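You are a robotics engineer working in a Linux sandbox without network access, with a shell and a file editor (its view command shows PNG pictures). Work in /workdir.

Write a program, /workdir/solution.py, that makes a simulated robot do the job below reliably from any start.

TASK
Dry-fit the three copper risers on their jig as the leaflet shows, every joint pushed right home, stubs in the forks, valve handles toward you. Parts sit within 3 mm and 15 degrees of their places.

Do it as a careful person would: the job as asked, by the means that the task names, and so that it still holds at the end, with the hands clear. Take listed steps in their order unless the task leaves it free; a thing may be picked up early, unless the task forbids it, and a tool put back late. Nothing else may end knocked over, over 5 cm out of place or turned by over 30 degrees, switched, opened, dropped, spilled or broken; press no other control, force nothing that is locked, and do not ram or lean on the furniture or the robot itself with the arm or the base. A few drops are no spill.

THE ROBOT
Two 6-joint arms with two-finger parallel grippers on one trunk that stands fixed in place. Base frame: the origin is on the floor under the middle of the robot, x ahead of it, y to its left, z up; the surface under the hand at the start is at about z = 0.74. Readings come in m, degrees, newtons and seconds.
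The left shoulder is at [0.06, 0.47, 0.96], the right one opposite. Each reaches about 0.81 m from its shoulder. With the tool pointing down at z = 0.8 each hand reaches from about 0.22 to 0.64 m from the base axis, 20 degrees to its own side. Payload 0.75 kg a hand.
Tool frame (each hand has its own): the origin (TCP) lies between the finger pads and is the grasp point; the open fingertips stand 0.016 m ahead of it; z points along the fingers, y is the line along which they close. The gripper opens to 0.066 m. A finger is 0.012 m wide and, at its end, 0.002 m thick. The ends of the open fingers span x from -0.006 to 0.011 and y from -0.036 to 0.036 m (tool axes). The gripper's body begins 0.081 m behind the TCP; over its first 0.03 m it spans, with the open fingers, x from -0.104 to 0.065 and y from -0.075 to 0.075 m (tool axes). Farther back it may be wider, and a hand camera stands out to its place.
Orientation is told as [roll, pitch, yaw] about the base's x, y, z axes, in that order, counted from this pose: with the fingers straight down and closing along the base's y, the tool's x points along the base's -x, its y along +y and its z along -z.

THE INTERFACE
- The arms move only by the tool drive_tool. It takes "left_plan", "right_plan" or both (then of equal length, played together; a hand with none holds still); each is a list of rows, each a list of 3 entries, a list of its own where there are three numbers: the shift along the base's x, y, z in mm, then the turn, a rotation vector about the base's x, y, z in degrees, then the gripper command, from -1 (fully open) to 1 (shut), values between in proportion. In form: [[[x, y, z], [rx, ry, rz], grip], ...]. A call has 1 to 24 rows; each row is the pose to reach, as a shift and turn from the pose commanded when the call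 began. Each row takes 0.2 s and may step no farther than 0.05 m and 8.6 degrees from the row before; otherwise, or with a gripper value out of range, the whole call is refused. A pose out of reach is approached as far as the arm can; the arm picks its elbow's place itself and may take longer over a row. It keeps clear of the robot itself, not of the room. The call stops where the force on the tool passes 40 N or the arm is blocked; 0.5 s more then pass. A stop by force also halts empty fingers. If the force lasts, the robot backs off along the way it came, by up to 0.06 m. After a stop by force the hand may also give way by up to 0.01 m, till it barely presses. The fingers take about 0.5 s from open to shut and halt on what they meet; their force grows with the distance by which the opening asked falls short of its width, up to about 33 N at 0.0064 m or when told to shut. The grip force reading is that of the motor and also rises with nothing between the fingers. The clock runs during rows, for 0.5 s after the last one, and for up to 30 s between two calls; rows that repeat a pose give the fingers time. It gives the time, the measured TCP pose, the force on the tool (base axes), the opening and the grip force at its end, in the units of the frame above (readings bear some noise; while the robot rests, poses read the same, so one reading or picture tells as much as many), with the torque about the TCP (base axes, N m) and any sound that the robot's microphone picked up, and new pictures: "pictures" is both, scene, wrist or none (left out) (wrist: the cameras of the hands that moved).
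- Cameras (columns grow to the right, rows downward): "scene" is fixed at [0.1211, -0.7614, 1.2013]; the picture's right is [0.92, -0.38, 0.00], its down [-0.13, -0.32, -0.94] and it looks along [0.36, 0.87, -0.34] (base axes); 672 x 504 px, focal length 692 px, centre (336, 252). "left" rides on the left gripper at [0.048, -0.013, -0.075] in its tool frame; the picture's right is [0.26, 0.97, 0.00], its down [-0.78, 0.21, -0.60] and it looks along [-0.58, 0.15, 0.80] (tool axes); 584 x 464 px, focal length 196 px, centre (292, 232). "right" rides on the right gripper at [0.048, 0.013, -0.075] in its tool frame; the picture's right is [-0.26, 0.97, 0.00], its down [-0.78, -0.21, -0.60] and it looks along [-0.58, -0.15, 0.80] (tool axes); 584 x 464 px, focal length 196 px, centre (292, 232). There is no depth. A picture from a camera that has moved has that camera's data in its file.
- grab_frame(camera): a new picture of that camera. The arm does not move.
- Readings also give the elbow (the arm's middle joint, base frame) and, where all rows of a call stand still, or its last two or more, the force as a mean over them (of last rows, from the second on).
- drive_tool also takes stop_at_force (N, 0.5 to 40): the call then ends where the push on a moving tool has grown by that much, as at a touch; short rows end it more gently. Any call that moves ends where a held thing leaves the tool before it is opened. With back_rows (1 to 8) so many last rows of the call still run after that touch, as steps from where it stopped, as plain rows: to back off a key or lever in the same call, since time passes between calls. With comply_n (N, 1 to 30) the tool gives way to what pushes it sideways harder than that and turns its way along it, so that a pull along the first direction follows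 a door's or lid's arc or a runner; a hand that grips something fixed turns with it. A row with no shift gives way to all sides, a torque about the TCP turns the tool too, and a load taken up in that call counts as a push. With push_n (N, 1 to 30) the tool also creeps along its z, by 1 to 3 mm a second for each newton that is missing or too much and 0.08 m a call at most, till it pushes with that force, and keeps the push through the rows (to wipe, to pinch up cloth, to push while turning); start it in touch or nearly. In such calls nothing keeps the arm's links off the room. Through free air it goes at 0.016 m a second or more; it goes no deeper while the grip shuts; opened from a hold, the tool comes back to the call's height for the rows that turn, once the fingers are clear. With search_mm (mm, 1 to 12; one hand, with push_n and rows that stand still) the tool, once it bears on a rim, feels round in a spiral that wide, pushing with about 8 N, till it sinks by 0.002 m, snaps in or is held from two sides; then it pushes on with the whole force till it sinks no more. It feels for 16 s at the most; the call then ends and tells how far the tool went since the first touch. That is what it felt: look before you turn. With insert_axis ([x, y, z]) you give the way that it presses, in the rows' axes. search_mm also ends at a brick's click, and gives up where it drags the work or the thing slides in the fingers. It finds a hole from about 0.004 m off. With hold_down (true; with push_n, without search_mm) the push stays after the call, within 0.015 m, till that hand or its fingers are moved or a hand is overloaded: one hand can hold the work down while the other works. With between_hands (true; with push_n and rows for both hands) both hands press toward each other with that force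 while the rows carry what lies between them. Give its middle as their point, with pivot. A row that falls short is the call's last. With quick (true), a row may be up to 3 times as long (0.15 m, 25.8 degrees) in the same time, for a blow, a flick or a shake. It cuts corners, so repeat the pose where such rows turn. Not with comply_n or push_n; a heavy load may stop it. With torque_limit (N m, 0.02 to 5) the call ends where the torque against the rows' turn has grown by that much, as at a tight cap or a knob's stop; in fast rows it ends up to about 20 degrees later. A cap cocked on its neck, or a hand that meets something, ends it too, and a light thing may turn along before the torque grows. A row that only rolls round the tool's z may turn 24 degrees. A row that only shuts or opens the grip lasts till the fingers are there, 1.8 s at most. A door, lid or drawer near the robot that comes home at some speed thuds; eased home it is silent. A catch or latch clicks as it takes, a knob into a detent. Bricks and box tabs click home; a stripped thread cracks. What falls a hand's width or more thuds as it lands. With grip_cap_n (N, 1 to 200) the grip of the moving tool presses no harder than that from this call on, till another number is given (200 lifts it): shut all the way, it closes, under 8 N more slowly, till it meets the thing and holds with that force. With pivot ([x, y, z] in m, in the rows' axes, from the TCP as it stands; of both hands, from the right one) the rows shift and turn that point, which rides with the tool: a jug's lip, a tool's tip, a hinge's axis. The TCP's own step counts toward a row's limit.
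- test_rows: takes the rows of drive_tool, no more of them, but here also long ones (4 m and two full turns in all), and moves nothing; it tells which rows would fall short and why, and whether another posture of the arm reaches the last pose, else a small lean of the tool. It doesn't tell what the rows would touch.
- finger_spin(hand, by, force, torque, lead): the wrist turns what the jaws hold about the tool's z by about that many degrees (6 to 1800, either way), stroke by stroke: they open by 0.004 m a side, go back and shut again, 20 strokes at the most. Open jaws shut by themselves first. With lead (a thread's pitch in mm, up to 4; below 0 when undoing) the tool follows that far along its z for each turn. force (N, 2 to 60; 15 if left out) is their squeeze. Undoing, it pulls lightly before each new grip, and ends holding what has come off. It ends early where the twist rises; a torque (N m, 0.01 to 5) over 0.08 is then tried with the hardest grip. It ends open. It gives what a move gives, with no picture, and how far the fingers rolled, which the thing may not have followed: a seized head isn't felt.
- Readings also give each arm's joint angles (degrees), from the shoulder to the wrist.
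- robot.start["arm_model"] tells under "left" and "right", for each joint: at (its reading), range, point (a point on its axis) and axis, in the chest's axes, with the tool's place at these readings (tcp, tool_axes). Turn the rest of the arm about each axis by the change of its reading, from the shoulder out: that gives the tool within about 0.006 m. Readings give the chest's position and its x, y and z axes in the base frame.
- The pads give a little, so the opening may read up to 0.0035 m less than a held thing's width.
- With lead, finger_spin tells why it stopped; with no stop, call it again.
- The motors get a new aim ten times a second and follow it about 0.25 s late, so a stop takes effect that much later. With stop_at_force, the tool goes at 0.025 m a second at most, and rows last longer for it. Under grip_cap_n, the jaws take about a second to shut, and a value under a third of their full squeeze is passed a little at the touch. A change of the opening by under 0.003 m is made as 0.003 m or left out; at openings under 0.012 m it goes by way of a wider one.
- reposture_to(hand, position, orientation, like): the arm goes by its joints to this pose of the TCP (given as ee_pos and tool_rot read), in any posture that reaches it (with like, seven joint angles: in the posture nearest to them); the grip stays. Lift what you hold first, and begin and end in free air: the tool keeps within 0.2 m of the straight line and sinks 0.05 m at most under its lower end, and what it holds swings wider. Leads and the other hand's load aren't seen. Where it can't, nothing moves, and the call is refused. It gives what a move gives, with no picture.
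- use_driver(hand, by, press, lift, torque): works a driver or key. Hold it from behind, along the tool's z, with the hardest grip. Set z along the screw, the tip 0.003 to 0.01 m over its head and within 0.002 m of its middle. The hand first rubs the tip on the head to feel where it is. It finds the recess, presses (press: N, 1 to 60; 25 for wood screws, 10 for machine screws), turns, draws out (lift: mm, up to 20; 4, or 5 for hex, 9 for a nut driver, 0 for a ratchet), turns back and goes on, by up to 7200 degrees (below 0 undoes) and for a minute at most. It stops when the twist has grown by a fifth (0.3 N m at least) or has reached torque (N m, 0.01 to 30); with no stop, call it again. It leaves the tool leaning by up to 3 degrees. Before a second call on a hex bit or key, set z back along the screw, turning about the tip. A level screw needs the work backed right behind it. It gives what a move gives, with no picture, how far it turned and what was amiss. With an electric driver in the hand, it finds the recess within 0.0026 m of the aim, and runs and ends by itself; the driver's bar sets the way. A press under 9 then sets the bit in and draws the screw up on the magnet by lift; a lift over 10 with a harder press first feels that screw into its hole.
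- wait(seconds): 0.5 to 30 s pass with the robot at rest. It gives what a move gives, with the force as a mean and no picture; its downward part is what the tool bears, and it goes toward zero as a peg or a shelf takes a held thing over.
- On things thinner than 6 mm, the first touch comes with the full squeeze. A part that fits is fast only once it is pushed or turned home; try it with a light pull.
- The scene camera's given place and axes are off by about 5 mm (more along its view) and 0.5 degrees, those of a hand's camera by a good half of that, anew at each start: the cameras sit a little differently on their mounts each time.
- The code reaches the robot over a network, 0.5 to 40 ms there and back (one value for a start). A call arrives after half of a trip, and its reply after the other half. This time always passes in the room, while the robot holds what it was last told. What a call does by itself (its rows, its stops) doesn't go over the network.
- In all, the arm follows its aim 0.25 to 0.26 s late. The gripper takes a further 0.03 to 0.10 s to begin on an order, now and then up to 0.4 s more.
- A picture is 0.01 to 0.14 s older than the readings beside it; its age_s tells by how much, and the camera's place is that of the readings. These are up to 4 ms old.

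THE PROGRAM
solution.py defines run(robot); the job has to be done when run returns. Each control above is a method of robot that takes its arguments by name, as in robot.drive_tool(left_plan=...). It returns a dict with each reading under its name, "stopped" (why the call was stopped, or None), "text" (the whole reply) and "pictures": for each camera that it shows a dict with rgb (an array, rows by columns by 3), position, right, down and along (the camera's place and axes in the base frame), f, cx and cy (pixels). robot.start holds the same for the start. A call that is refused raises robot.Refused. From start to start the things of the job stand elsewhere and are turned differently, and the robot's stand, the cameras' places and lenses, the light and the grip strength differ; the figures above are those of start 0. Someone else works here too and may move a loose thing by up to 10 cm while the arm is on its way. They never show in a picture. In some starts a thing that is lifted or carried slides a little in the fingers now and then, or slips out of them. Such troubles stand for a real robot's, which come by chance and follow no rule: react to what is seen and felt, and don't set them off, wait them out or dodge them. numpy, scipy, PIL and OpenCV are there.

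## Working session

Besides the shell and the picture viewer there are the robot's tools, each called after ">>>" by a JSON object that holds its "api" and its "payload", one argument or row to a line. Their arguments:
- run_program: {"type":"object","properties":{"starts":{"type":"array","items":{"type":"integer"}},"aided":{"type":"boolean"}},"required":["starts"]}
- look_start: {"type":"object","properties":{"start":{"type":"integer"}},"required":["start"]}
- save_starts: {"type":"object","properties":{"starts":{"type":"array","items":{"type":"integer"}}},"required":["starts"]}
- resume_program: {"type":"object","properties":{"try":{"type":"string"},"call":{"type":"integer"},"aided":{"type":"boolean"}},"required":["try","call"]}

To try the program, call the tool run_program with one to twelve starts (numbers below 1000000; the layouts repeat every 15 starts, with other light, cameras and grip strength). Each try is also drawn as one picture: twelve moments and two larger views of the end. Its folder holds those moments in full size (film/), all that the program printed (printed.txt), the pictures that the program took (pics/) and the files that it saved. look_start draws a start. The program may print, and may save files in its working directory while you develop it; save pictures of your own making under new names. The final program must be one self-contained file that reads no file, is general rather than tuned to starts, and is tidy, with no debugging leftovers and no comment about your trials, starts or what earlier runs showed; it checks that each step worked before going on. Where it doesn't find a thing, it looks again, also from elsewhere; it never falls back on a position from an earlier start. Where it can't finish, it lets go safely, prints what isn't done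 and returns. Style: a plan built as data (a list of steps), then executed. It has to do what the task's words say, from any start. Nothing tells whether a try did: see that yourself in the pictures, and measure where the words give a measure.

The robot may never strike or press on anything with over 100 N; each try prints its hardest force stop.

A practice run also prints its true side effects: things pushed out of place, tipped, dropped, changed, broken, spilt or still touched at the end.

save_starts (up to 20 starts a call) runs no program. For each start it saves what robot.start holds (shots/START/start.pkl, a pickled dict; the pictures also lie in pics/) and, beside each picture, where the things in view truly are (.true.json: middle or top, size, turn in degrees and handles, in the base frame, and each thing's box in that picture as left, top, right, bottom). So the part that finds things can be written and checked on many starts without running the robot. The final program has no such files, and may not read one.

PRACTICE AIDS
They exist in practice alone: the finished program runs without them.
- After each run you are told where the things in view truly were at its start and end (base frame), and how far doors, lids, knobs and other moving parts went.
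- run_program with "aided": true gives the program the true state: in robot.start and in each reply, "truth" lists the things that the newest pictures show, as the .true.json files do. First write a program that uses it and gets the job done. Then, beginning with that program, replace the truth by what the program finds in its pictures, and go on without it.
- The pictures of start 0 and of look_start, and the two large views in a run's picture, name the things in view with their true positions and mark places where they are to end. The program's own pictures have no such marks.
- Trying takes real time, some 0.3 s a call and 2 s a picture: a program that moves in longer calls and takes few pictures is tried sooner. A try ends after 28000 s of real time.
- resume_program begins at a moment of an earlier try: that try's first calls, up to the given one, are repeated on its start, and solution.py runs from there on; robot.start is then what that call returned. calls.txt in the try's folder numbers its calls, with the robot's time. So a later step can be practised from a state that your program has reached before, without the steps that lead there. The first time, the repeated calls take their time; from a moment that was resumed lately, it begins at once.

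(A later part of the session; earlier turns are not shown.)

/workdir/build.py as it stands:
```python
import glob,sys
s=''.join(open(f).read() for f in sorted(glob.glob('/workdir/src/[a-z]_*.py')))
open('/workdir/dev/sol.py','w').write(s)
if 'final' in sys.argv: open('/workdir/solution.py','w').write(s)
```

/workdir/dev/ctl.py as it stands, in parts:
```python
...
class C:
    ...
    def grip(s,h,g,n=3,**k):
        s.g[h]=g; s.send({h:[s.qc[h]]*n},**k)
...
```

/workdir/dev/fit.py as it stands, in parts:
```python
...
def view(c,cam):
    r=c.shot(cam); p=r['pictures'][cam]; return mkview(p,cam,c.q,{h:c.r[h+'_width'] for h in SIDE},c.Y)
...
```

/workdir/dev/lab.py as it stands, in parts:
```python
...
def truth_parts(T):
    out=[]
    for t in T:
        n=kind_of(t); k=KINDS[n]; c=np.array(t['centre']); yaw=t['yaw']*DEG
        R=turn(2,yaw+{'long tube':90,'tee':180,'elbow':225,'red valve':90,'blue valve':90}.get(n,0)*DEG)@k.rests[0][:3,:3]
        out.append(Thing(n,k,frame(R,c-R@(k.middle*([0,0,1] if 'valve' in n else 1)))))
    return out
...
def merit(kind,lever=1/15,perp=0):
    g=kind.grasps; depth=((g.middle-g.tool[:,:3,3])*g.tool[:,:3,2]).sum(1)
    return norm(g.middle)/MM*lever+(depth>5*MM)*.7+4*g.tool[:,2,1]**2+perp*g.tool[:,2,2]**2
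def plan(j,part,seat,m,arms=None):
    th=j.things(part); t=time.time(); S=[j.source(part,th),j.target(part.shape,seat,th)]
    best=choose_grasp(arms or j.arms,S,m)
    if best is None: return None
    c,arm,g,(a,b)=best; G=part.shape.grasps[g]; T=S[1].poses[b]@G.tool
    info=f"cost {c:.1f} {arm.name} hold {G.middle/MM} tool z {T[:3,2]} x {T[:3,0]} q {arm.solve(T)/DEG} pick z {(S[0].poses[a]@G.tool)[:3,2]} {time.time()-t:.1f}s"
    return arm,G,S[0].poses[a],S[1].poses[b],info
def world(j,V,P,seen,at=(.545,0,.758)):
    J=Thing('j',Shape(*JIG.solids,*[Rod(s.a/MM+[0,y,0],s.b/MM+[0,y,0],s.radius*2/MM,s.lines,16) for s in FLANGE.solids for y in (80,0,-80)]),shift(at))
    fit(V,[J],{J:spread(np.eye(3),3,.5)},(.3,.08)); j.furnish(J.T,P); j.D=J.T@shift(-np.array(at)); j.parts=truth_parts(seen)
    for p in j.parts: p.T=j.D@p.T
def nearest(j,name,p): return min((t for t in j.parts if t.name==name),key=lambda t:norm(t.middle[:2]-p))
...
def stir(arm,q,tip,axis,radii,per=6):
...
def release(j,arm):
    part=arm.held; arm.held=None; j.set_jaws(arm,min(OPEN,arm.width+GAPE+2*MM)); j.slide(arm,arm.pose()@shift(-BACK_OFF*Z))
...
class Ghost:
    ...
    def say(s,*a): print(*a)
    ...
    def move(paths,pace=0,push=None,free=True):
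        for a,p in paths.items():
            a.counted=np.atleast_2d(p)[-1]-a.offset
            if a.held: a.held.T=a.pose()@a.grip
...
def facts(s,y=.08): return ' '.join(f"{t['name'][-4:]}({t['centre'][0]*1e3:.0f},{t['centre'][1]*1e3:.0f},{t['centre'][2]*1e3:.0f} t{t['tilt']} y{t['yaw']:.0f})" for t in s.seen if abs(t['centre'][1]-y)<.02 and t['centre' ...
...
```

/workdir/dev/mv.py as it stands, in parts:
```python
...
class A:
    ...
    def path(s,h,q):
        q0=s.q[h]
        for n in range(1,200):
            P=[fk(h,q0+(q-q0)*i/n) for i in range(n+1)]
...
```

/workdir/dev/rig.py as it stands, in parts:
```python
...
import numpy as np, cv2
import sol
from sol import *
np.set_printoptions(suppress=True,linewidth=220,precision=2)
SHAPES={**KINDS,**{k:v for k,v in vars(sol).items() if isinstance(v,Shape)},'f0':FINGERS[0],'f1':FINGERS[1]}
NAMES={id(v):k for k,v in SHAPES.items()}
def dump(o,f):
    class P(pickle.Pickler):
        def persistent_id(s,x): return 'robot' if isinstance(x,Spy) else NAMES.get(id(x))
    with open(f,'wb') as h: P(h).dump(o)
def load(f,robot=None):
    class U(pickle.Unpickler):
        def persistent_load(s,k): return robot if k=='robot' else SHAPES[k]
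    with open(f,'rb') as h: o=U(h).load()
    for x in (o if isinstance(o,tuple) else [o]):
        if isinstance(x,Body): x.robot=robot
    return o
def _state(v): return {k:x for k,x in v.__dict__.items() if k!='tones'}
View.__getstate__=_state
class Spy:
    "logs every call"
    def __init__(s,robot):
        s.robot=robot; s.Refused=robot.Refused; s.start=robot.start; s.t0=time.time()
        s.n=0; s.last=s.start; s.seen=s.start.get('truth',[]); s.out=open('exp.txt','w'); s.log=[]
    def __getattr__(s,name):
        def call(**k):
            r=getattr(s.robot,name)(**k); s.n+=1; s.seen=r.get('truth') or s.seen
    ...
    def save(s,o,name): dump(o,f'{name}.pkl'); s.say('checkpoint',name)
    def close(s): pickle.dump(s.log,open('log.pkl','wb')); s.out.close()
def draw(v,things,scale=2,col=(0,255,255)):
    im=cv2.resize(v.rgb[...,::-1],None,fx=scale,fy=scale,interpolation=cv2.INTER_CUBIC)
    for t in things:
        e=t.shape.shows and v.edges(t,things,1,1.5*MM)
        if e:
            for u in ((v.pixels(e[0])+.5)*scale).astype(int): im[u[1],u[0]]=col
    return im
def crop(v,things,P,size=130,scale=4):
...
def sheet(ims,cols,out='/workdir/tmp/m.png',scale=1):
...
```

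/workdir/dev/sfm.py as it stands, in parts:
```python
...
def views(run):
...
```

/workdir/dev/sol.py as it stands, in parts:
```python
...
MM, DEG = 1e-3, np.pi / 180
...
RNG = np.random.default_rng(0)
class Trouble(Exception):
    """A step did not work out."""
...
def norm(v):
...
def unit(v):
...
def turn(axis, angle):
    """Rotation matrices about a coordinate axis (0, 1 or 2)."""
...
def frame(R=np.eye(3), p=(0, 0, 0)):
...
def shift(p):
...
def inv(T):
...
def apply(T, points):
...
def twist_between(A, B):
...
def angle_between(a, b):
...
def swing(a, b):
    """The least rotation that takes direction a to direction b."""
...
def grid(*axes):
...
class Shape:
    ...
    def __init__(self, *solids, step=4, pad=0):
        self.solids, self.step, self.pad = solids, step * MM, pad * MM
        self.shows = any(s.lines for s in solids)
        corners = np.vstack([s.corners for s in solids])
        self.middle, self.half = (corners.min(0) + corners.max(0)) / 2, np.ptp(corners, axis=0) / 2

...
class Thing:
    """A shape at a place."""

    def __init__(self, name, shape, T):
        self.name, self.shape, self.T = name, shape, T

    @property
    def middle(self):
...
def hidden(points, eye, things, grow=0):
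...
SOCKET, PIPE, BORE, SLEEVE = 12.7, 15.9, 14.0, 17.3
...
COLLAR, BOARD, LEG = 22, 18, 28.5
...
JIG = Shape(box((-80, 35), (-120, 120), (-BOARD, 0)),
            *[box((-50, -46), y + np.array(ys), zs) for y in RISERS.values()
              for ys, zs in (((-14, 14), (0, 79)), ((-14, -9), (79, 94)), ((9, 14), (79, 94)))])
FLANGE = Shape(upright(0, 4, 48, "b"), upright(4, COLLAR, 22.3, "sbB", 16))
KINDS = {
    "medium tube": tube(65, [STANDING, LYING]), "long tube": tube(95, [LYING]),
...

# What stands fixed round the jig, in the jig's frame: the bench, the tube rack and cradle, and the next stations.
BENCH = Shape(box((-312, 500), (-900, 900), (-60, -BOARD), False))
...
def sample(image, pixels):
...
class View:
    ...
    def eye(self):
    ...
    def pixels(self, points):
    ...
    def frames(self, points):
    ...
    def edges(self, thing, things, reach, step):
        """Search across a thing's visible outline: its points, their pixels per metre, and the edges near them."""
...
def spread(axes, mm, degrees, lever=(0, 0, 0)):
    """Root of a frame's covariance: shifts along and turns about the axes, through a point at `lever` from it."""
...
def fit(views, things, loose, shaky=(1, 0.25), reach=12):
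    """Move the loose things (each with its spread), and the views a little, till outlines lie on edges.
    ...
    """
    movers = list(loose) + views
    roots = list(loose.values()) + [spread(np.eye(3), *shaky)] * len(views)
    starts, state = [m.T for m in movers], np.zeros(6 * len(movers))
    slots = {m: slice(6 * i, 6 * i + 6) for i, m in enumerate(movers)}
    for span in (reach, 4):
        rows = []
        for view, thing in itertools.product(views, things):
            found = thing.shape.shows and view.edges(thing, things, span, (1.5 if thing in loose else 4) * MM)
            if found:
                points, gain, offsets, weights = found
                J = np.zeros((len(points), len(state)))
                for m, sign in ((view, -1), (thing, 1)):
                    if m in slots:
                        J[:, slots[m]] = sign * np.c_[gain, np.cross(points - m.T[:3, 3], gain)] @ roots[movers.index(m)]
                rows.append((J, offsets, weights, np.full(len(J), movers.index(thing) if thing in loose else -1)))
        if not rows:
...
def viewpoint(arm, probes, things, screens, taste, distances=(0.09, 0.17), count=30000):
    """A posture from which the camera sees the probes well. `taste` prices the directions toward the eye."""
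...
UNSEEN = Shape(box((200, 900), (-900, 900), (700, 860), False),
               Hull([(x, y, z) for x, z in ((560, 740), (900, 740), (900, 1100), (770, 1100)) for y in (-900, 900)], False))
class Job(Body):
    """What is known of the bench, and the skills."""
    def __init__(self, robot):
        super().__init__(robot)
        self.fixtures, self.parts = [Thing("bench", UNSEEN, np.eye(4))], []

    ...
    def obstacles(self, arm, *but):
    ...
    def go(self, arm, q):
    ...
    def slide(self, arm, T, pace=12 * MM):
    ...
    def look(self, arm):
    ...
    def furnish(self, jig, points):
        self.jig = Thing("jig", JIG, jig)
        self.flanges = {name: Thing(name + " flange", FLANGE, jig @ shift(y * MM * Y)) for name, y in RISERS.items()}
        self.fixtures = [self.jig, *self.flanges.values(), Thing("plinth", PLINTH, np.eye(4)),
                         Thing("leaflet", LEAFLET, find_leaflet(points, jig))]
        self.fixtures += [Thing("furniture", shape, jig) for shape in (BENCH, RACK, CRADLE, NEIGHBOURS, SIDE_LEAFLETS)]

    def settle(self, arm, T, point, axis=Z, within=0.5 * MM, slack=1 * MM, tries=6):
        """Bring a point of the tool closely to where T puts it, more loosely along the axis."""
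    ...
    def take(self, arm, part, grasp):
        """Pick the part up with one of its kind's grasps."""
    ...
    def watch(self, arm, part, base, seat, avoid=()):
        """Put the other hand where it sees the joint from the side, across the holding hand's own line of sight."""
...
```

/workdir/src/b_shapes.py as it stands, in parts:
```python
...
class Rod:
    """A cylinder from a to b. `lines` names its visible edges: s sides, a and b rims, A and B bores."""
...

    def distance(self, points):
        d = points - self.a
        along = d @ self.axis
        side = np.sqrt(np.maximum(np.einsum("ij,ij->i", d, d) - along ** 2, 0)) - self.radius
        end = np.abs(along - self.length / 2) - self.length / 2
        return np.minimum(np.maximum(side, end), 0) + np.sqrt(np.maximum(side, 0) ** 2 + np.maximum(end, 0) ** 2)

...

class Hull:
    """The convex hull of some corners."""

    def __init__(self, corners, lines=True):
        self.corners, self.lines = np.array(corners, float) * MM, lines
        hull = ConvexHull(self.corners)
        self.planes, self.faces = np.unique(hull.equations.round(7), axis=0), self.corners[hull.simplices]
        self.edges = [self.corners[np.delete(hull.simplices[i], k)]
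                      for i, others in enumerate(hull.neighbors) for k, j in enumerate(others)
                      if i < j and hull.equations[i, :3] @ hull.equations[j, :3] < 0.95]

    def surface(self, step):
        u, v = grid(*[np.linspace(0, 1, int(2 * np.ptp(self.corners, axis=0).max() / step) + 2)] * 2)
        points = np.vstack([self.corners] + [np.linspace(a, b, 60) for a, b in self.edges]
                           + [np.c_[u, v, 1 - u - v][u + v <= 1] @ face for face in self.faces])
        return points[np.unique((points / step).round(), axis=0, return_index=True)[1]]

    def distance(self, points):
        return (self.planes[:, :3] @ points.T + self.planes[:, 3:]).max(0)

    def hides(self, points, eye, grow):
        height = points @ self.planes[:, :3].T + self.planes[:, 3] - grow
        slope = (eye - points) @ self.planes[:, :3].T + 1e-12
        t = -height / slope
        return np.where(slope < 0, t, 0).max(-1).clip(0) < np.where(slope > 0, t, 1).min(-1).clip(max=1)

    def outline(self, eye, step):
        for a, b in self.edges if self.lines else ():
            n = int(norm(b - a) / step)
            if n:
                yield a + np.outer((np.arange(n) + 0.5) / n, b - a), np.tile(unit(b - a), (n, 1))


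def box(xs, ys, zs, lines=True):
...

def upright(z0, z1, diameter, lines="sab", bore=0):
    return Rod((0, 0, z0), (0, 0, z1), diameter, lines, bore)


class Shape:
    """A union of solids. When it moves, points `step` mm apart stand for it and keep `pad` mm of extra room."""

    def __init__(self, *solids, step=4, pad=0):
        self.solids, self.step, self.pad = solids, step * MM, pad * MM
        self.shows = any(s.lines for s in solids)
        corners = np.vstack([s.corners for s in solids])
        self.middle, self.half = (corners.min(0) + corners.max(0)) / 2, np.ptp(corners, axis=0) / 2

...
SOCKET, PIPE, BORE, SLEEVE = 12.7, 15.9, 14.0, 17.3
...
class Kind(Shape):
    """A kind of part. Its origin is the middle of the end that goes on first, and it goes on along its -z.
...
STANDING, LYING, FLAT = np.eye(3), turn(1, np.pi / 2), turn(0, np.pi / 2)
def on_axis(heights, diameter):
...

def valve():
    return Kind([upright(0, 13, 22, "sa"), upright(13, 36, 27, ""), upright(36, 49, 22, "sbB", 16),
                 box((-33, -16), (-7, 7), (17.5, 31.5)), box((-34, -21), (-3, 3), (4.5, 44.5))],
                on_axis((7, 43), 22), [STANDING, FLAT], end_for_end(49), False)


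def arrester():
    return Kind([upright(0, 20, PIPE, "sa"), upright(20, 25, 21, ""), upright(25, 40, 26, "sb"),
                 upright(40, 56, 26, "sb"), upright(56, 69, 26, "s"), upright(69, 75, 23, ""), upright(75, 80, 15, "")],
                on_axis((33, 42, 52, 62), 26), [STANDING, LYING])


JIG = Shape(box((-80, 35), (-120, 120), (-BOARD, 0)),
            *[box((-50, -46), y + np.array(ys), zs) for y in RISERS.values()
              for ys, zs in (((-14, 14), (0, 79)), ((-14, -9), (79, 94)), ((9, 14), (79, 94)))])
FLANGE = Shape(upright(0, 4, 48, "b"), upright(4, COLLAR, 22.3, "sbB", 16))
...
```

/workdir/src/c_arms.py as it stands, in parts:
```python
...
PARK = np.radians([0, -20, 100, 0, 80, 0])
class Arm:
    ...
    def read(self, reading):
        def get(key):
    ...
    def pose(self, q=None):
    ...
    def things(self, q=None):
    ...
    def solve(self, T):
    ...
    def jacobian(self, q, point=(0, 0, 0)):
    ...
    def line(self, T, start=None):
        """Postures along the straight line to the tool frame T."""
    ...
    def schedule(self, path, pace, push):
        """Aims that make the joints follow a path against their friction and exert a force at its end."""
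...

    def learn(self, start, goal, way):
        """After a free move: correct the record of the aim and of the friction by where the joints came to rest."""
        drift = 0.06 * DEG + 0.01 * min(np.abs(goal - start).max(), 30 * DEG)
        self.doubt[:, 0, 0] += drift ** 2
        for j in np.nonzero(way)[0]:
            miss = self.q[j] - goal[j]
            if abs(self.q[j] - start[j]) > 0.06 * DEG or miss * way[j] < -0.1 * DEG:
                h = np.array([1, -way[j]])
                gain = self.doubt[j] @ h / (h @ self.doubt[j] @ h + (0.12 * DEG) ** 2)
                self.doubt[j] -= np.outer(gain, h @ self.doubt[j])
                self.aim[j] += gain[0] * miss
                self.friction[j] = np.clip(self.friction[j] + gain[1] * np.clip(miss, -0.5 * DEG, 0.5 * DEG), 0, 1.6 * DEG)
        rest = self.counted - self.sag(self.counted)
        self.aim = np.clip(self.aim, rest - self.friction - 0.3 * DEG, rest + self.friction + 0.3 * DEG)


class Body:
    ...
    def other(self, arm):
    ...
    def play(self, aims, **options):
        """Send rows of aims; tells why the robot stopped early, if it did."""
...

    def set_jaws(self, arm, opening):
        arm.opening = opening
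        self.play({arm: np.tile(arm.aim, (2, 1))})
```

View /workdir/tmp/m.png

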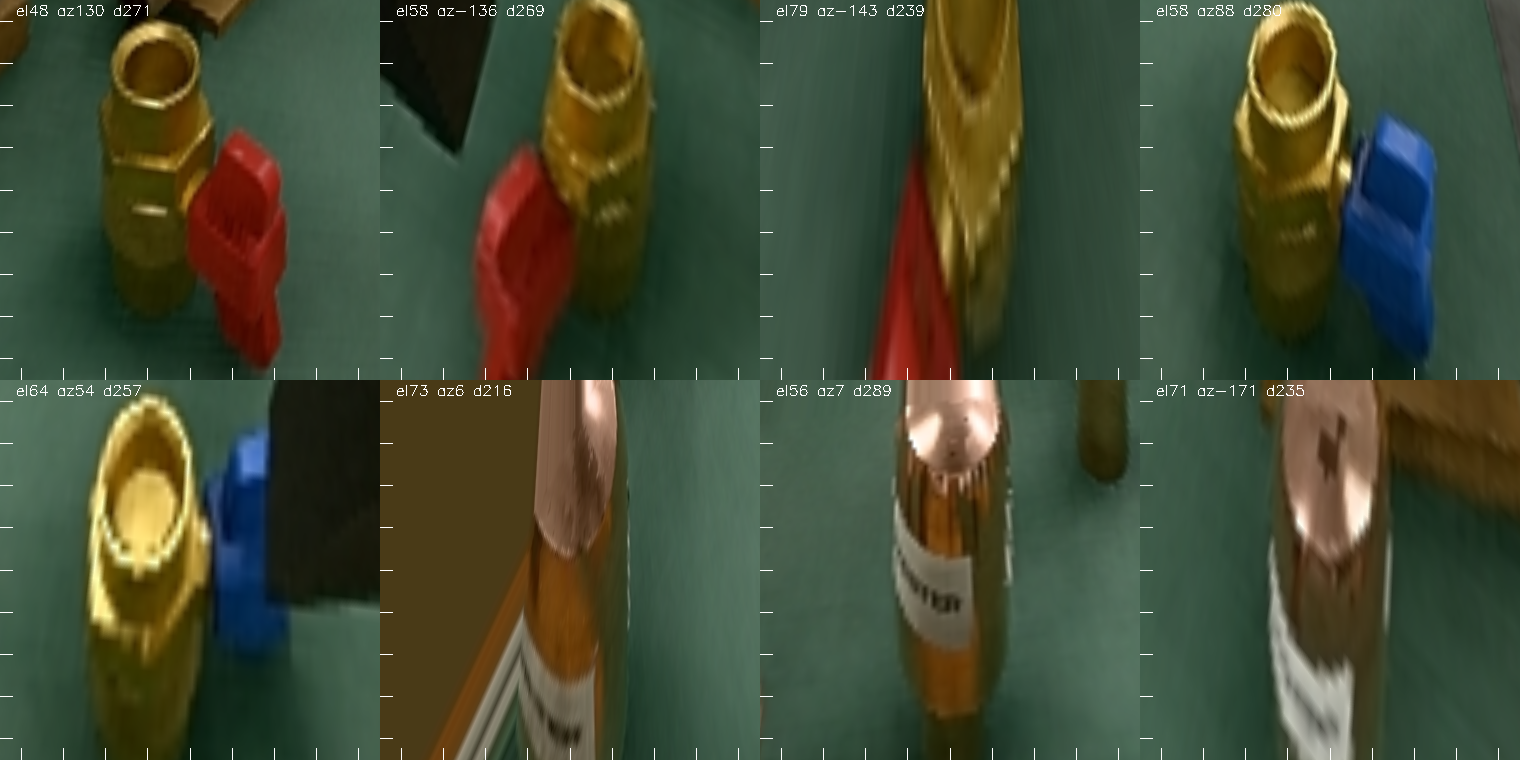

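```bash
cd /workdir; sed -i "s/c-R@(k.middle\*(\[0,0,1\] if 'valve' in n else 1))/c-R@k.middle/" dev/lab.py; cat > tmp/w3.py <<'E'
import sys; sys.path.insert(0,'/workdir/dev')
from lab import *
j,V,P,seen=load('runs/015_start6/survey.pkl')
seen+=[dict(name='end cap',centre=[.425,.062,.747],yaw=0),dict(name='arrester',centre=[.409,.118,.78],yaw=0)]
world(j,V,P,seen)
p=j.parts[-1]; T0=p.T; best=[]
vs=sorted([v for v in V if v.frames(p.middle) and not hidden(p.middle[None],v.eye,v.screens+j.things(p))[0]],key=lambda v:norm(v.eye-p.middle))[:8]
for dx,dy in zip(*grid((-.015,0,.015),(-.015,0,.015))):
    p.T=shift([dx,dy,0])@T0
    r=fit(vs,[p],{p:spread(np.eye(3),(5,5,.5),.1)},(.01,.01)); best.append((r[p][0],p.T))
s,p.T=max(best,key=lambda b:b[0]); print(s,p.middle/MM)
dump(j,'tmp/j6.pkl')
E
python3 tmp/w3.py; cat > solution.py <<'E'
import sys; sys.path.insert(0,'/workdir/dev')
from lab import *
def run(robot):
    s=Spy(robot); j=load('/workdir/tmp/j6.pkl',s); out=[]
    try:
        fork=Thing('fork',KINDS['cap'],j.jig.T@shift([-.048,-.04,.075]))
        for p,azs in ((nearest(j,'blue valve',[0,0]),(60,-120,150,-30)),(nearest(j,'red valve',[0,0]),(90,-90,180)),(nearest(j,'arrester',[.36,.21]),(180,120,-120)),(nearest(j,'cap',[.433,-.026]),(180,-130)),(fork,(180,160))):
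            for az in azs:
                w=np.array([np.cos(az*DEG),np.sin(az*DEG),.15]); c=apply(p.T,p.shape.middle*Z); probes=c+RNG.uniform(-.012,.012,(20,3))
                arm=j.left if (c+.1*w)[1]>-.02 else j.right
                if norm(j.other(arm).q-PARK)>.1: j.go(j.other(arm),PARK)
                q=viewpoint(arm,probes,j.obstacles(arm),j.things(p),lambda way:20*norm(way-w)**2,(.1,.15))
                if q is None: continue
                try: j.go(arm,q)
                except Trouble as e: s.say(e); continue
                v=j.look(arm); out.append((p,v)); s.say(p.name,az,unit(v.eye-c))
        s.save((j,out),'views')
    finally: s.close()
E
```

```text
0.4559661119128889 [388.22 131.9  781.92]
```

>>> {"api": "resume_program", "payload": {
  "try": "015_start6",
  "call": 47
}}

```text
start 6: the program ran to its end; ended at 238 s after 46 calls; force stops 0; side effects: none; picture: runs/024_start6/film.png
truly, at the start (base frame, m): medium cut tube middle [0.408, 0.172, 0.778], turned 90.0 degrees; medium cut tube middle [0.456, 0.218, 0.778], turned 90.0 degrees; medium cut tube middle [0.504, 0.172, 0.778], turned 90.0 degrees; bright copper tee middle [0.29, 0.131, 0.749], turned -154.0 degrees; bright copper tee middle [0.291, -0.084, 0.749], turned 169.0 degrees; bright copper elbow middle [0.38, -0.019, 0.749], turned 176.0 degrees; long cut tube middle [0.538, -0.19, 0.754], turned 0.0 degrees; bright end cap middle [0.546, 0.14, 0.747], turned 58.0 degrees; long cut tube middle [0.49, -0.19, 0.754], turned 0.0 degrees; bright end cap middle [0.433, -0.026, 0.747], turned 80.0 degrees; long cut tube middle [0.442, -0.19, 0.754], turned 0.0 degrees; bright end cap middle [0.425, 0.062, 0.747], turned 7.0 degrees; short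 cut tube middle [0.306, 0.251, 0.762], turned 70.0 degrees; short cut tube middle [0.437, 0.276, 0.762], turned -10.0 degrees; red-handled ball valve middle [0.385, -0.103, 0.765], turned -90.0 degrees; water hammer arrester middle [0.363, 0.21, 0.78], turned 49.0 degrees
truly, at the end (base frame, m): medium cut tube middle [0.408, 0.172, 0.778], turned 90.0 degrees; medium cut tube middle [0.456, 0.218, 0.778], turned 90.0 degrees; medium cut tube middle [0.504, 0.172, 0.778], turned 90.0 degrees; bright copper tee middle [0.29, 0.131, 0.749], turned -154.0 degrees; bright copper tee middle [0.291, -0.084, 0.749], turned 169.0 degrees; bright copper elbow middle [0.38, -0.019, 0.749], turned 176.0 degrees; long cut tube middle [0.538, -0.19, 0.754], turned 0.0 degrees; bright end cap middle [0.546, 0.14, 0.747], turned 58.0 degrees; long cut tube middle [0.49, -0.19, 0.754], turned 0.0 degrees; bright end cap middle [0.433, -0.026, 0.747], turned 80.0 degrees; long cut tube middle [0.442, -0.19, 0.754], turned 0.0 degrees; short cut tube middle [0.306, 0.251, 0.762], turned 70.0 degrees; short cut tube middle [0.437, 0.276, 0.762], turned -10.0 degrees; red-handled ball valve middle [0.385, -0.103, 0.765], turned -90.0 degrees; water hammer arrester middle [0.363, 0.21, 0.78], turned 49.0 degrees; blue-handled ball valve middle [0.283, 0.051, 0.765], turned -115.0 degrees
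```

```bash
cd /workdir; cat >> dev/lab.py <<'E'
def ortho(v,c,size=.09,px=380,things=()):
    "picture projected on the upright plane through c that faces the camera"
    n=unit((v.eye-c)*(1,1,0)); r=np.cross(Z,n); u,w=grid(*[np.linspace(-size/2,size/2,px)]*2)
    big=draw(v,things,4); im=sample(big,(v.pixels(c+w[:,None]*r-u[:,None]*Z)+.5)*4-.5).reshape(px,px,3).copy()
    for k in range(-4,5):
        a=int((k*.01/size+.5)*px); cv2.line(im,(0,a),(12,a),(255,255,255)); cv2.line(im,(a,px-12),(a,px),(255,255,255))
    cv2.putText(im,f'el{np.arcsin(unit(v.eye-c)[2])/DEG:.0f} az{np.arctan2(n[1],n[0])/DEG:.0f} d{norm(v.eye-c)*1e3:.0f}',(15,15),0,.5,(255,255,255)); return im
E
cat > tmp/a3.py <<'E'
import sys; sys.path.insert(0,'/workdir/dev')
from lab import *
j,out=load('runs/024_start6/views.pkl')
sheet([ortho(v,apply(p.T,p.shape.middle*Z),things=[j.jig if p.name=='fork' else p]) for p,v in out],4)
E
python3 tmp/a3.py; tail -15 runs/024_start6/exp.txt
```

```text
[3 9s] blue valve 60 [0.41 0.77 0.49]
[8 24s] blue valve -120 [-0.27 -0.89  0.35]
[13 38s] blue valve 150 [-0.35  0.83  0.43]
[16 47s] blue valve -30 [ 0.7  -0.39  0.6 ]
[19 56s] red valve 90 [-0.11  0.97  0.22]
[24 68s] red valve -90 [ 0.05 -0.93  0.35]
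[27 76s] red valve 180 [-0.92 -0.15  0.37]
[31 87s] arrester 180 [-0.91 -0.04  0.42]
[31 91s] the left arm finds no clear way
[33 97s] arrester -120 [-0.49 -0.82  0.28]
[37 108s] cap 180 [-0.9   0.15  0.41]
[39 112s] cap -130 [-0.77 -0.48  0.42]
[41 116s] fork 180 [-1.    0.02  0.08]
[46 127s] fork 160 [-0.92  0.34  0.19]
[46 127s] checkpoint views
```

View /workdir/tmp/m.png

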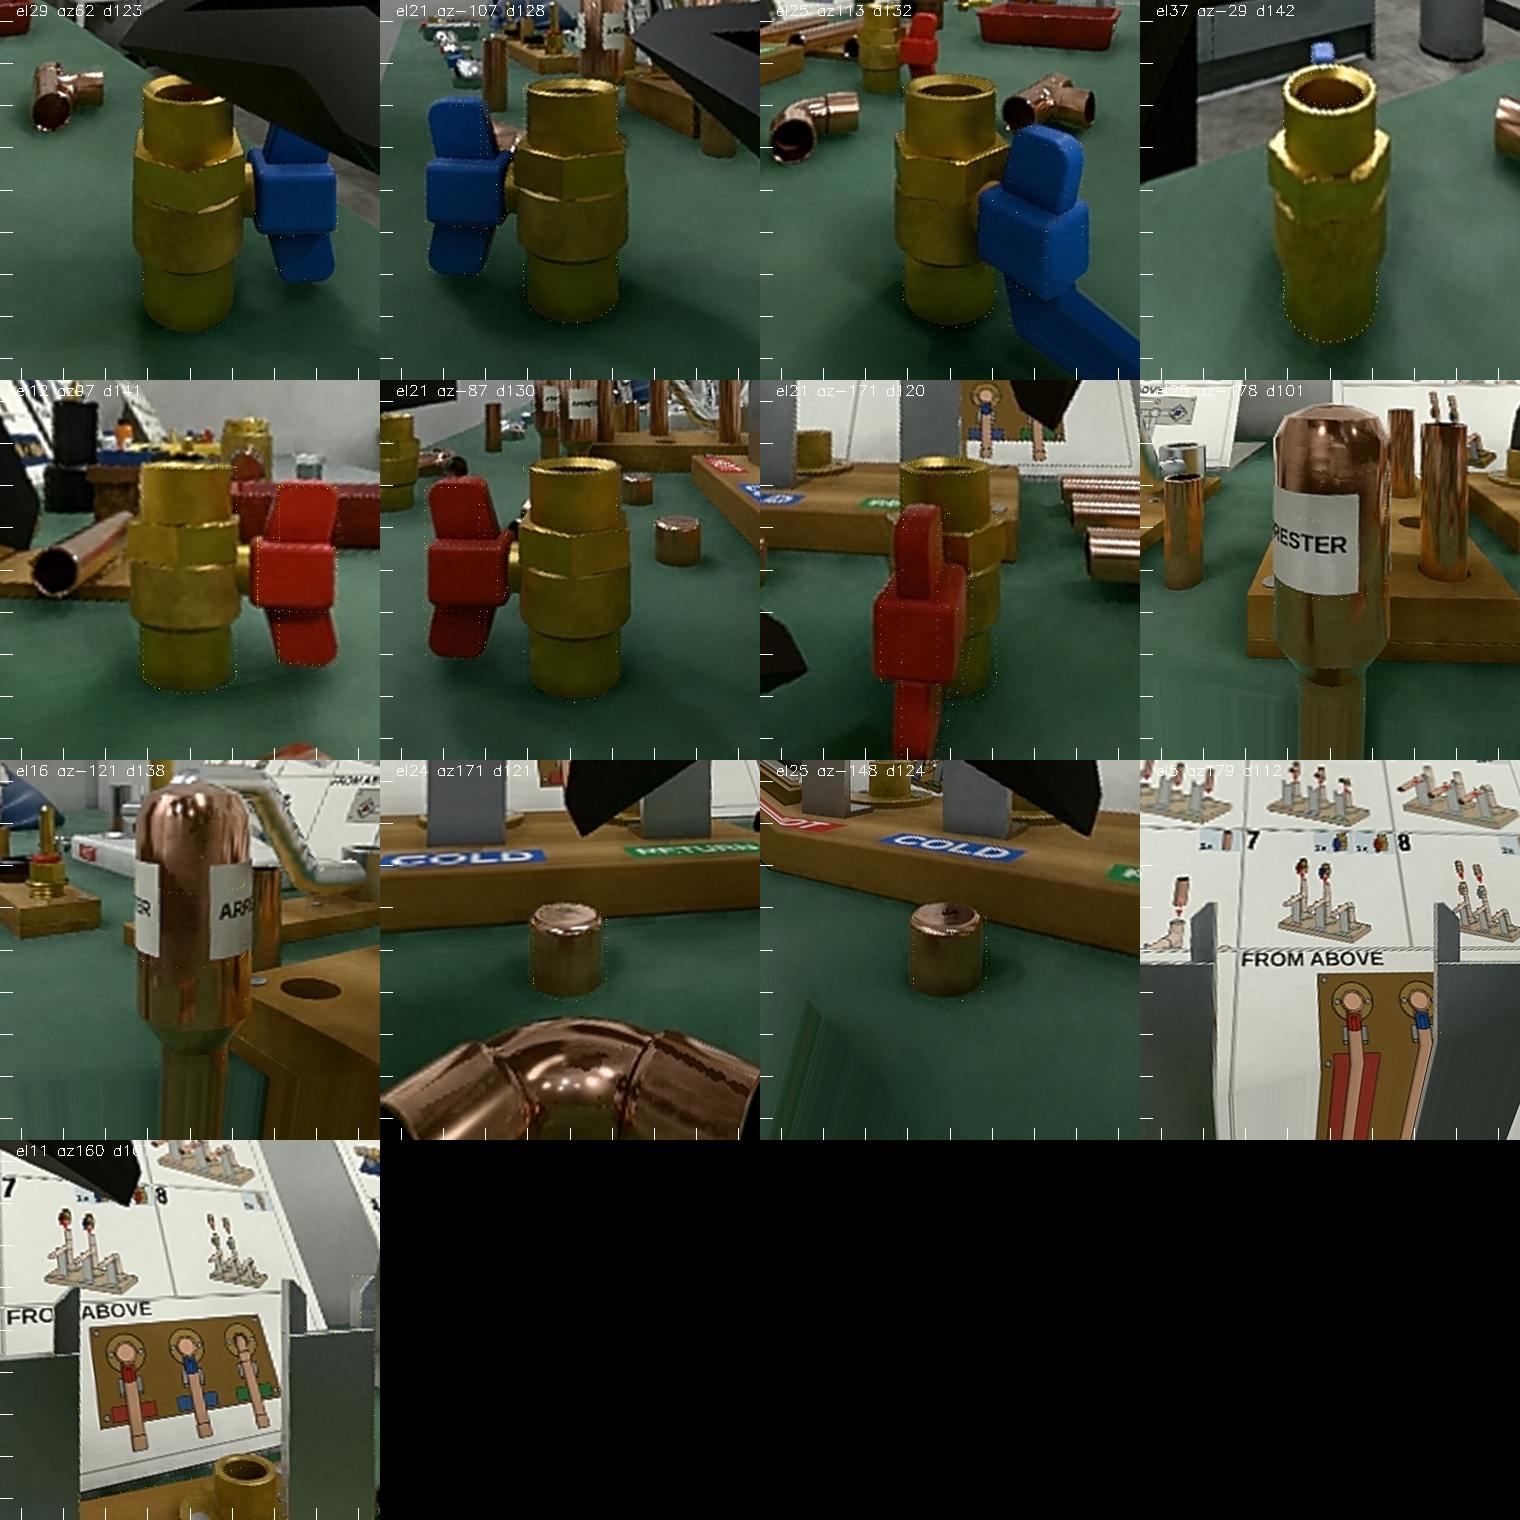

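```bash
cd /workdir; python3 - <<'E'
s=open('src/b_shapes.py').read()
a=s.index('class Hull:'); b=s.index('    def distance(self, points):\n        return (self.planes')
s=s[:a]+'''class Hull:
    """The convex hull of some corners. It shows its sharp edges and its silhouette."""

    def __init__(self, corners, lines=True, sharp=40 * DEG):
        self.corners, self.lines = np.array(corners, float) * MM, lines
        hull = ConvexHull(self.corners)
        self.planes, self.faces = np.unique(hull.equations.round(7), axis=0), self.corners[hull.simplices]
        folds = [(np.delete(hull.simplices[i], k), (i, j)) for i, others in enumerate(hull.neighbors)
                 for k, j in enumerate(others) if i < j and hull.equations[i, :3] @ hull.equations[j, :3] < 0.999]
        ends, sides = np.moveaxis(folds, 1, 0)
        self.edges, self.sides = self.corners[ends], hull.equations[sides]
        self.sharp = angle_between(self.sides[:, 0, :3], self.sides[:, 1, :3]) > sharp

    def surface(self, step):
        u, v = grid(*[np.linspace(0, 1, int(2 * np.ptp(self.corners, axis=0).max() / step) + 2)] * 2)
        points = np.vstack([self.corners] + [np.linspace(a, b, 60) for a, b in self.edges]
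                           + [np.c_[u, v, 1 - u - v][u + v <= 1] @ face for face in self.faces])
        return points[np.unique((points / step).round(), axis=0, return_index=True)[1]]

'''+s[b:]
s=s.replace('''        for a, b in self.edges if self.lines else ():
            n = int(norm(b - a) / step)
''','''        for a, b in self.edges[self.sharp | ((self.sides @ np.r_[eye, 1]).prod(1) < 0)] if self.lines else ():
            n = round(norm(b - a) / step)
''')
s=s.replace('''class Shape:''','''def lathe(profile, sides=16):
    """A smooth solid through rings given as (height, diameter)."""
    return Hull([turn(2, 2 * np.pi * i / sides) @ (0, d / 2, z) for z, d in profile for i in range(sides)], sharp=55 * DEG)


class Shape:''',1)
a=s.index('def valve():'); b=s.index('JIG = Shape')
s=s[:a]+'''def valve():
    wing = [(x, y, 24.5 + z) for y in (-3.2, 3.2) for x, z in (
        (-19, 0), (-23, 20), (-26, 21), (-32, 21), (-35, 18), (-23, -20), (-26, -21), (-32, -21), (-35, -18))]
    return Kind([upright(0, 13, 21.4, "sa"), upright(13, 27, 26, "sa"), lathe([(27, 29), (36, 29)], 6),
                 upright(36, 49, 21.4, "sbB", 16.5), box((-34.5, -16.5), (-7, 7), (17.3, 31.7)), Hull(wing, sharp=100 * DEG)],
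                on_axis((7, 43), 21.4) + on_axis([20], 26), [STANDING, FLAT, FLAT.T], None, False)


def arrester():
    return Kind([upright(0, 21, PIPE, "sa"), lathe([(21, PIPE), (26, 25.5)]), upright(26, 69, 26, "s"),
                 lathe([(69, 26), (73, 24.6), (76.5, 20.5), (78.7, 14), (79.5, 6)])],
                on_axis((33, 42, 52, 62), 26), [STANDING, LYING])


'''+s[b:]
s=s.replace("for ys, zs in (((-14, 14), (0, 79)), ((-14, -9), (79, 94)), ((9, 14), (79, 94)))])","for ys, zs in (((-14, 14), (0, 79)), ((-14, -9), (79, 93)), ((9, 14), (79, 93)))])")
s=s.replace('''def upright(z0, z1, diameter, lines="sab", bore=0):
    return Rod((0, 0, z0), (0, 0, z1), diameter, lines, bore)


def lathe''','''def upright(z0, z1, diameter, lines="sab", bore=0):
    return Rod((0, 0, z0), (0, 0, z1), diameter, lines, bore)


def lathe''')
open('src/b_shapes.py','w').write(s)
E
python3 build.py; cat > tmp/a3.py <<'E'
import sys; sys.path.insert(0,'/workdir/dev')
from lab import *
j,out=load('runs/024_start6/views.pkl'); ims=[]
for name in ('blue valve','red valve','arrester','cap'):
    V=[v for p,v in out if p.name==name]; p=[p for p,v in out if p.name==name][0]
    print(name,fit(V,[p],{p:spread(np.eye(3),1,(.1,.1,.1 if p.shape.round else 3))},(.7,.2))[p][0])
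    for v in V[:3]:
        im=crop(v,[],p.middle,130,3); e=v.edges(p,[p],1,1.5*MM); u0=np.clip(v.pixels(p.middle).astype(int)-65,0,[584-130,464-130])
        for u in ((v.pixels(e[0])-u0+.5)*3).astype(int): cv2.circle(im,tuple(map(int,u)),1,(255,255,0),-1)
        ims.append(im)
sheet(ims[:8],4,scale=.9)
E
python3 tmp/a3.py
```

```text
blue valve 0.5759515815786402
red valve 0.6184191550695978
arrester 0.5158293687102835
cap 0.7654638140229083
```

View /workdir/tmp/m.png

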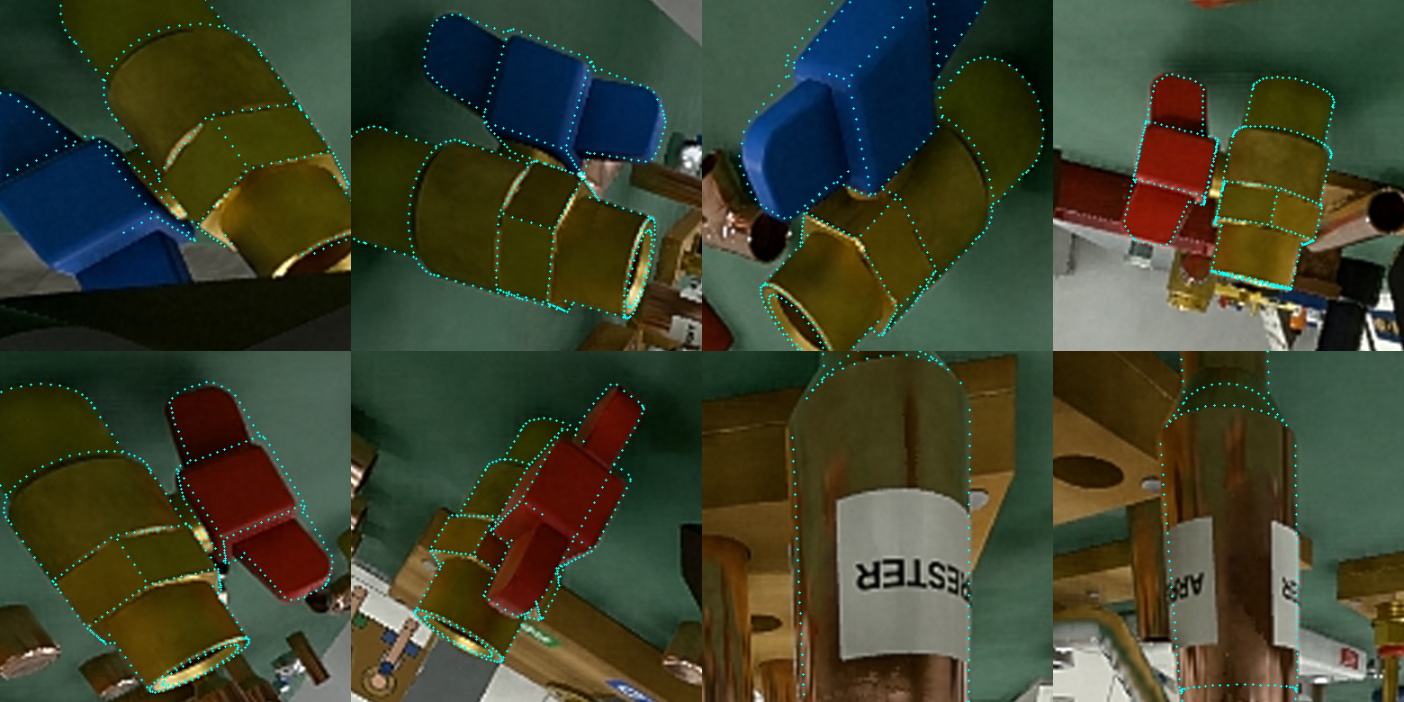

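```bash
cd /workdir; python3 - <<'E'
s=open('src/b_shapes.py').read()
s=s.replace('''[upright(0, 21, PIPE, "sa"), lathe([(21, PIPE), (26, 25.5)]), upright(26, 69, 26, "s"),
                 lathe([(69, 26), (73, 24.6), (76.5, 20.5), (78.7, 14), (79.5, 6)])],''','''[upright(0, 22, PIPE, "sa"), lathe([(20.5, 15), (26, 26.2), (69, 26.2), (75, 23), (78.5, 15), (79.5, 6)], 20)],''')
s=s.replace('''    def __init__(self, name, shape, T):
        self.name, self.shape, self.T = name, shape, T
''','''    def __init__(self, name, shape, T, landmark=False):
        self.name, self.shape, self.T, self.landmark = name, shape, T, landmark
''')
s=s.replace('''KINDS = {''','''TOPS = {"flange": COLLAR + 1, "medium tube": 65, "long tube": 95, "short tube": 45, "tee": 50, "red valve": 49, "blue valve": 49}
BRANCHES = {"tee": 25, "elbow": LEG}
KINDS = {''')
s=s.replace('''# What stands fixed round''','''
def outlet(base, part):
    """Where a part sits when it is home, in the frame of the one that takes it (both by name)."""
    if part == "long tube":
        return frame(turn(1, -np.pi / 2), np.array([SOCKET - BRANCHES[base], 0, BRANCHES[base]]) * MM)
    return shift((TOPS[base] - SOCKET) * MM * Z)


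# What stands fixed round''')
s=s.replace('''        self.shows = any(s.lines for s in solids)\n''','')
open('src/b_shapes.py','w').write(s)
s=open('src/d_vision.py').read()
s=s.replace("found = thing.shape.shows and view.edges","found = (thing.landmark or thing in loose) and view.edges")
open('src/d_vision.py','w').write(s)
s=open('dev/rig.py').read()
s=s.replace("t.shape.shows and v.edges","(t.landmark or isinstance(t.shape,Kind)) and v.edges").replace("View.__getstate__","Thing.landmark=False\nView.__getstate__")
open('dev/rig.py','w').write(s)
s=open('src/c_arms.py').read()
s=s.replace('''    def learn(self''','''    def stir(self, q, point, axis, radii):
        """Changes of aim that circle a point of the tool round an axis, by the joints that move easily."""
        J, ease = self.jacobian(q, point), np.array([0.25, 0, 0, 1, 1, 1])
        A = np.vstack([np.linalg.svd(axis[None])[2][1:] @ J[:3], 0.3 * axis @ J[:3], 0.02 * J[3:]]) * ease
        phase = np.arange(len(radii)) + RNG.uniform(0, 2 * np.pi)
        circle = np.c_[np.cos(phase), np.sin(phase)] * np.array(radii)[:, None] * MM
        changes = ease * (np.linalg.solve(A.T @ A + 0.015 ** 2 * np.eye(6), A.T)[:, :2] @ circle.T).T
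        return changes + (ease > 0) * np.clip(3 * np.diff(changes, axis=0, prepend=0), -self.friction, self.friction)

    def learn(self''')
s=s.replace('''    def set_jaws''','''    def push(self, arm, offset, force, radii=()):
        """Shift the held part by an offset while pressing it along its axis with a force, then stir it."""
        tip, axis = arm.grip[:3, 3], arm.held.T[:3, 2]
        path = arm.line(shift(offset) @ arm.pose())
        aims = arm.schedule(path, 2.5 * MM, (-force * axis, tip))[0]
        stop = self.play({arm: np.vstack([aims, aims[-1] + arm.stir(path[-1], tip, axis, (*radii, 0))])})
        if stop:
            raise Trouble(stop)

    def set_jaws''')
open('src/c_arms.py','w').write(s)
s=open('src/g_job.py').read()
s=s.replace('''Thing("jig", JIG, jig)''','''Thing("jig", JIG, jig, True)''').replace('''Thing(name + " flange", FLANGE, jig @ shift(y * MM * Y))''','''Thing("flange", FLANGE, jig @ shift(y * MM * Y), True)''')
s=s.replace('''        self.fixtures, self.parts = [Thing("bench", UNSEEN, np.eye(4))], []''','''        self.fixtures, self.parts, self.places = [Thing("bench", UNSEEN, np.eye(4))], [], {}''')
s+='''
    def measure(self, arm, part, doubt):
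        """Fit the held part and the riser at it in both hands' pictures. Gives the change from the jig's terms to the arm's."""
        views, tool = [self.look(arm), self.look(self.other(arm))], arm.pose()
        believed = views[0].T
        loose = {part: spread(tool[:3, :3], doubt * np.array([2, 1, 2]), doubt * np.array([2, 3, 2]), tool[:3, 3] - part.T[:3, 3])}
        part.T = inv(arm.bias) @ part.T
        views[0].T = inv(arm.bias) @ believed
        found = fit(views, self.things(), {**loose, **self.riser_near(part)})
        arm.bias = believed @ inv(views[0].T)
        arm.grip = inv(tool) @ arm.bias @ part.T
        return found

    def riser_near(self, part):
        """The mounted parts of the nearest riser, put back at their places, and how far they may be from there."""
        loose = {}
        for thing, place in self.places.items():
            if thing is not part and abs(place[1, 3] - part.T[1, 3]) < 40 * MM:
                thing.T = place
                loose[thing] = spread(place[:3, :3], (1.5, 1.5, 1 + abs(place[0, 2])), (2, 2, 0.1 if thing.shape.round else 4))
        return loose

    def join(self, arm, part, base, place):
        """Ease the held part into its joint and push it home."""
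        axis, tip = place[:3, 2], lambda: (arm.pose() @ arm.grip)[:3, 3]
        level = abs(axis[2]) < 0.5
        arm.bias, lined_up = np.eye(4), False
        for attempt in range(14):
            self.measure(arm, part, 1 if attempt == 0 else 0.5)
            seat = base.T @ outlet(base.name, part.name)
            out, aside = (part.T - seat)[:3, 3] @ seat[:3, 2], norm(np.cross((part.T - seat)[:3, 3], seat[:3, 2]))
            home, mouth = arm.bias @ place, apply(arm.bias @ seat, SOCKET * MM * Z)
            note(self, arm, part, base, attempt, out, aside)
            if out < 2 * MM and aside < 3 * MM:
                return
            if out > SOCKET * MM - 3 * MM or aside > 3 * MM:
                if out < SOCKET * MM + 1 * MM:
                    self.move({arm: arm.line(shift((SOCKET * MM + 3 * MM - out) * axis) @ arm.pose())}, 3 * MM, free=False)
                    continue
                hover = frame(home[:3, :3], mouth + 2.5 * MM * axis) @ inv(arm.grip)
                self.settle(arm, hover, arm.grip[:3, 3], axis, 0.4 * MM, 1.2 * MM, 4)
                if aside > 3 * MM:
                    continue
                self.push(arm, -((tip() - mouth) @ axis + 2.5 * MM) * axis, 1)
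                trace(self, arm, mouth, 'peck')
                if base.name == "flange" and (mouth - tip()) @ axis < 2 * MM:
                    self.push(arm, -1 * MM * axis, 2.5, (*np.linspace(0.5, 2.2, 13), 1.6, 0.8))
                if (mouth - tip()) @ axis < 2 * MM:
                    self.move({arm: arm.line(shift(((mouth - tip()) @ axis + 3 * MM) * axis) @ arm.pose())}, 3 * MM, free=False)
                    continue
            self.push(arm, home[:3, 3] - tip() - level * (4 * MM * axis - 1 * MM * Z), 2)
            trace(self, arm, mouth, 'push')
            self.push(arm, (home[:3, 3] - tip() - level * 4 * MM * axis) @ axis * axis, 5, (0.5, 0.7, 0.7, 0.7, 0.5))
            trace(self, arm, mouth, 'home')
            rest = shift(-0.7 * MM * axis * level) @ home @ inv(arm.grip)
            self.move({arm: arm.line(rest)}, 3 * MM, free=False)
            trace(self, arm, mouth, 'rest')
        raise Trouble(f"the {part.name} would not go home")
'''
open('src/g_job.py','w').write(s)
s=open('dev/lab.py').read()
s+='''
import sol
def _note(j,arm,part,base,attempt,out,aside): j.robot.say(f'  look {attempt} out {out/MM:.1f} aside {aside/MM:.1f} bias',(apply(arm.bias,part.T[:3,3])-part.T[:3,3])/MM,facts(j.robot,part.T[1,3])); sheet([crop(v,j.things(),part.T[:3,3],140,3) for v in j.robot.views[-2:]],2,f'{j.robot.n:03d}_{part.name[:5]}.png')
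def _trace(j,arm,mouth,tag): j.robot.say('   ',tag,((arm.pose()@arm.grip)[:3,3]-mouth)/MM,facts(j.robot,mouth[1]))
sol.note=_note; sol.trace=_trace
_look=Job.look
def look(j,arm):
    v=_look(j,arm); j.robot.views=getattr(j.robot,'__dict__').get('views',[])[-3:]+[v]; return v
Job.look=look
def upgrade(j):
    j.places=getattr(j,'places',{}); j.jig.landmark=True
    for f in j.flanges.values(): f.landmark=True; f.name='flange'
def mount(j,part,base,arm=None,seat=None):
    s=j.robot; place=(j.places.get(base,base.T))@outlet(base.name,part.name)
    if arm is None:
        r=plan(j,part,place,merit(part.shape))
        if r is None: raise Trouble('no plan '+part.name)
        arm,G,src,seat,info=r; s.say(part.name,info)
        j.go(j.other(arm),PARK); part.T=src; v,share=j.take(arm,part,G); s.say('taken',share,arm.width)
        j.go(arm,arm.solve(shift(27*MM*seat[:3,2])@seat@inv(arm.grip))); j.watch(arm,part,base,seat); j.slide(arm,shift(18*MM*seat[:3,2])@seat@inv(arm.grip),6*MM)
    j.join(arm,part,base,seat); release(j,arm); j.places[part]=place
    V=[j.look(a) for a in j.arms]; L=j.riser_near(base); r=fit(V,j.things(),L)
    for p in L: s.say('  gauge',p.name,twist_between(j.places[p],p.T)/[MM,MM,MM,DEG,DEG,DEG],round(r[p][0],2))
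    s.say(facts(s,place[1,3])); s.save(j,f'{s.n:03d}'); return part
'''
open('dev/lab.py','w').write(s)
E
python3 build.py; cat > solution.py <<'E'
import sys; sys.path.insert(0,'/workdir/dev')
from lab import *
def run(robot):
    s=Spy(robot); j,arm,stub,tee,seat=load('/workdir/runs/022_start6/hover.pkl',s); upgrade(j)
    try:
        tube=nearest(j,'medium tube',[.545,.08]); j.places[tube]=j.flanges['hot'].T@outlet('flange',''); j.places[tee]=j.places[tube]@outlet('medium tube','')
        for a,b in zip(j.parts,load('/workdir/tmp/j6.pkl').parts):
            if 'valve' in a.name or a.name=='arrester': a.T=b.T
        place=j.places[tee]@outlet('tee','long tube'); place=frame(swing(seat[:3,2],place[:3,2])@seat[:3,:3],place[:3,3])
        mount(j,stub,tee,arm,place)
        mount(j,nearest(j,'cap',[.433,-.026]),stub)
        short=mount(j,nearest(j,'short tube',[.437,.276]),tee)
        valve=mount(j,nearest(j,'red valve',[0,0]),short)
        mount(j,nearest(j,'arrester',[.36,.21]),valve)
    finally: s.close()
E
```

```text
(no output)
```

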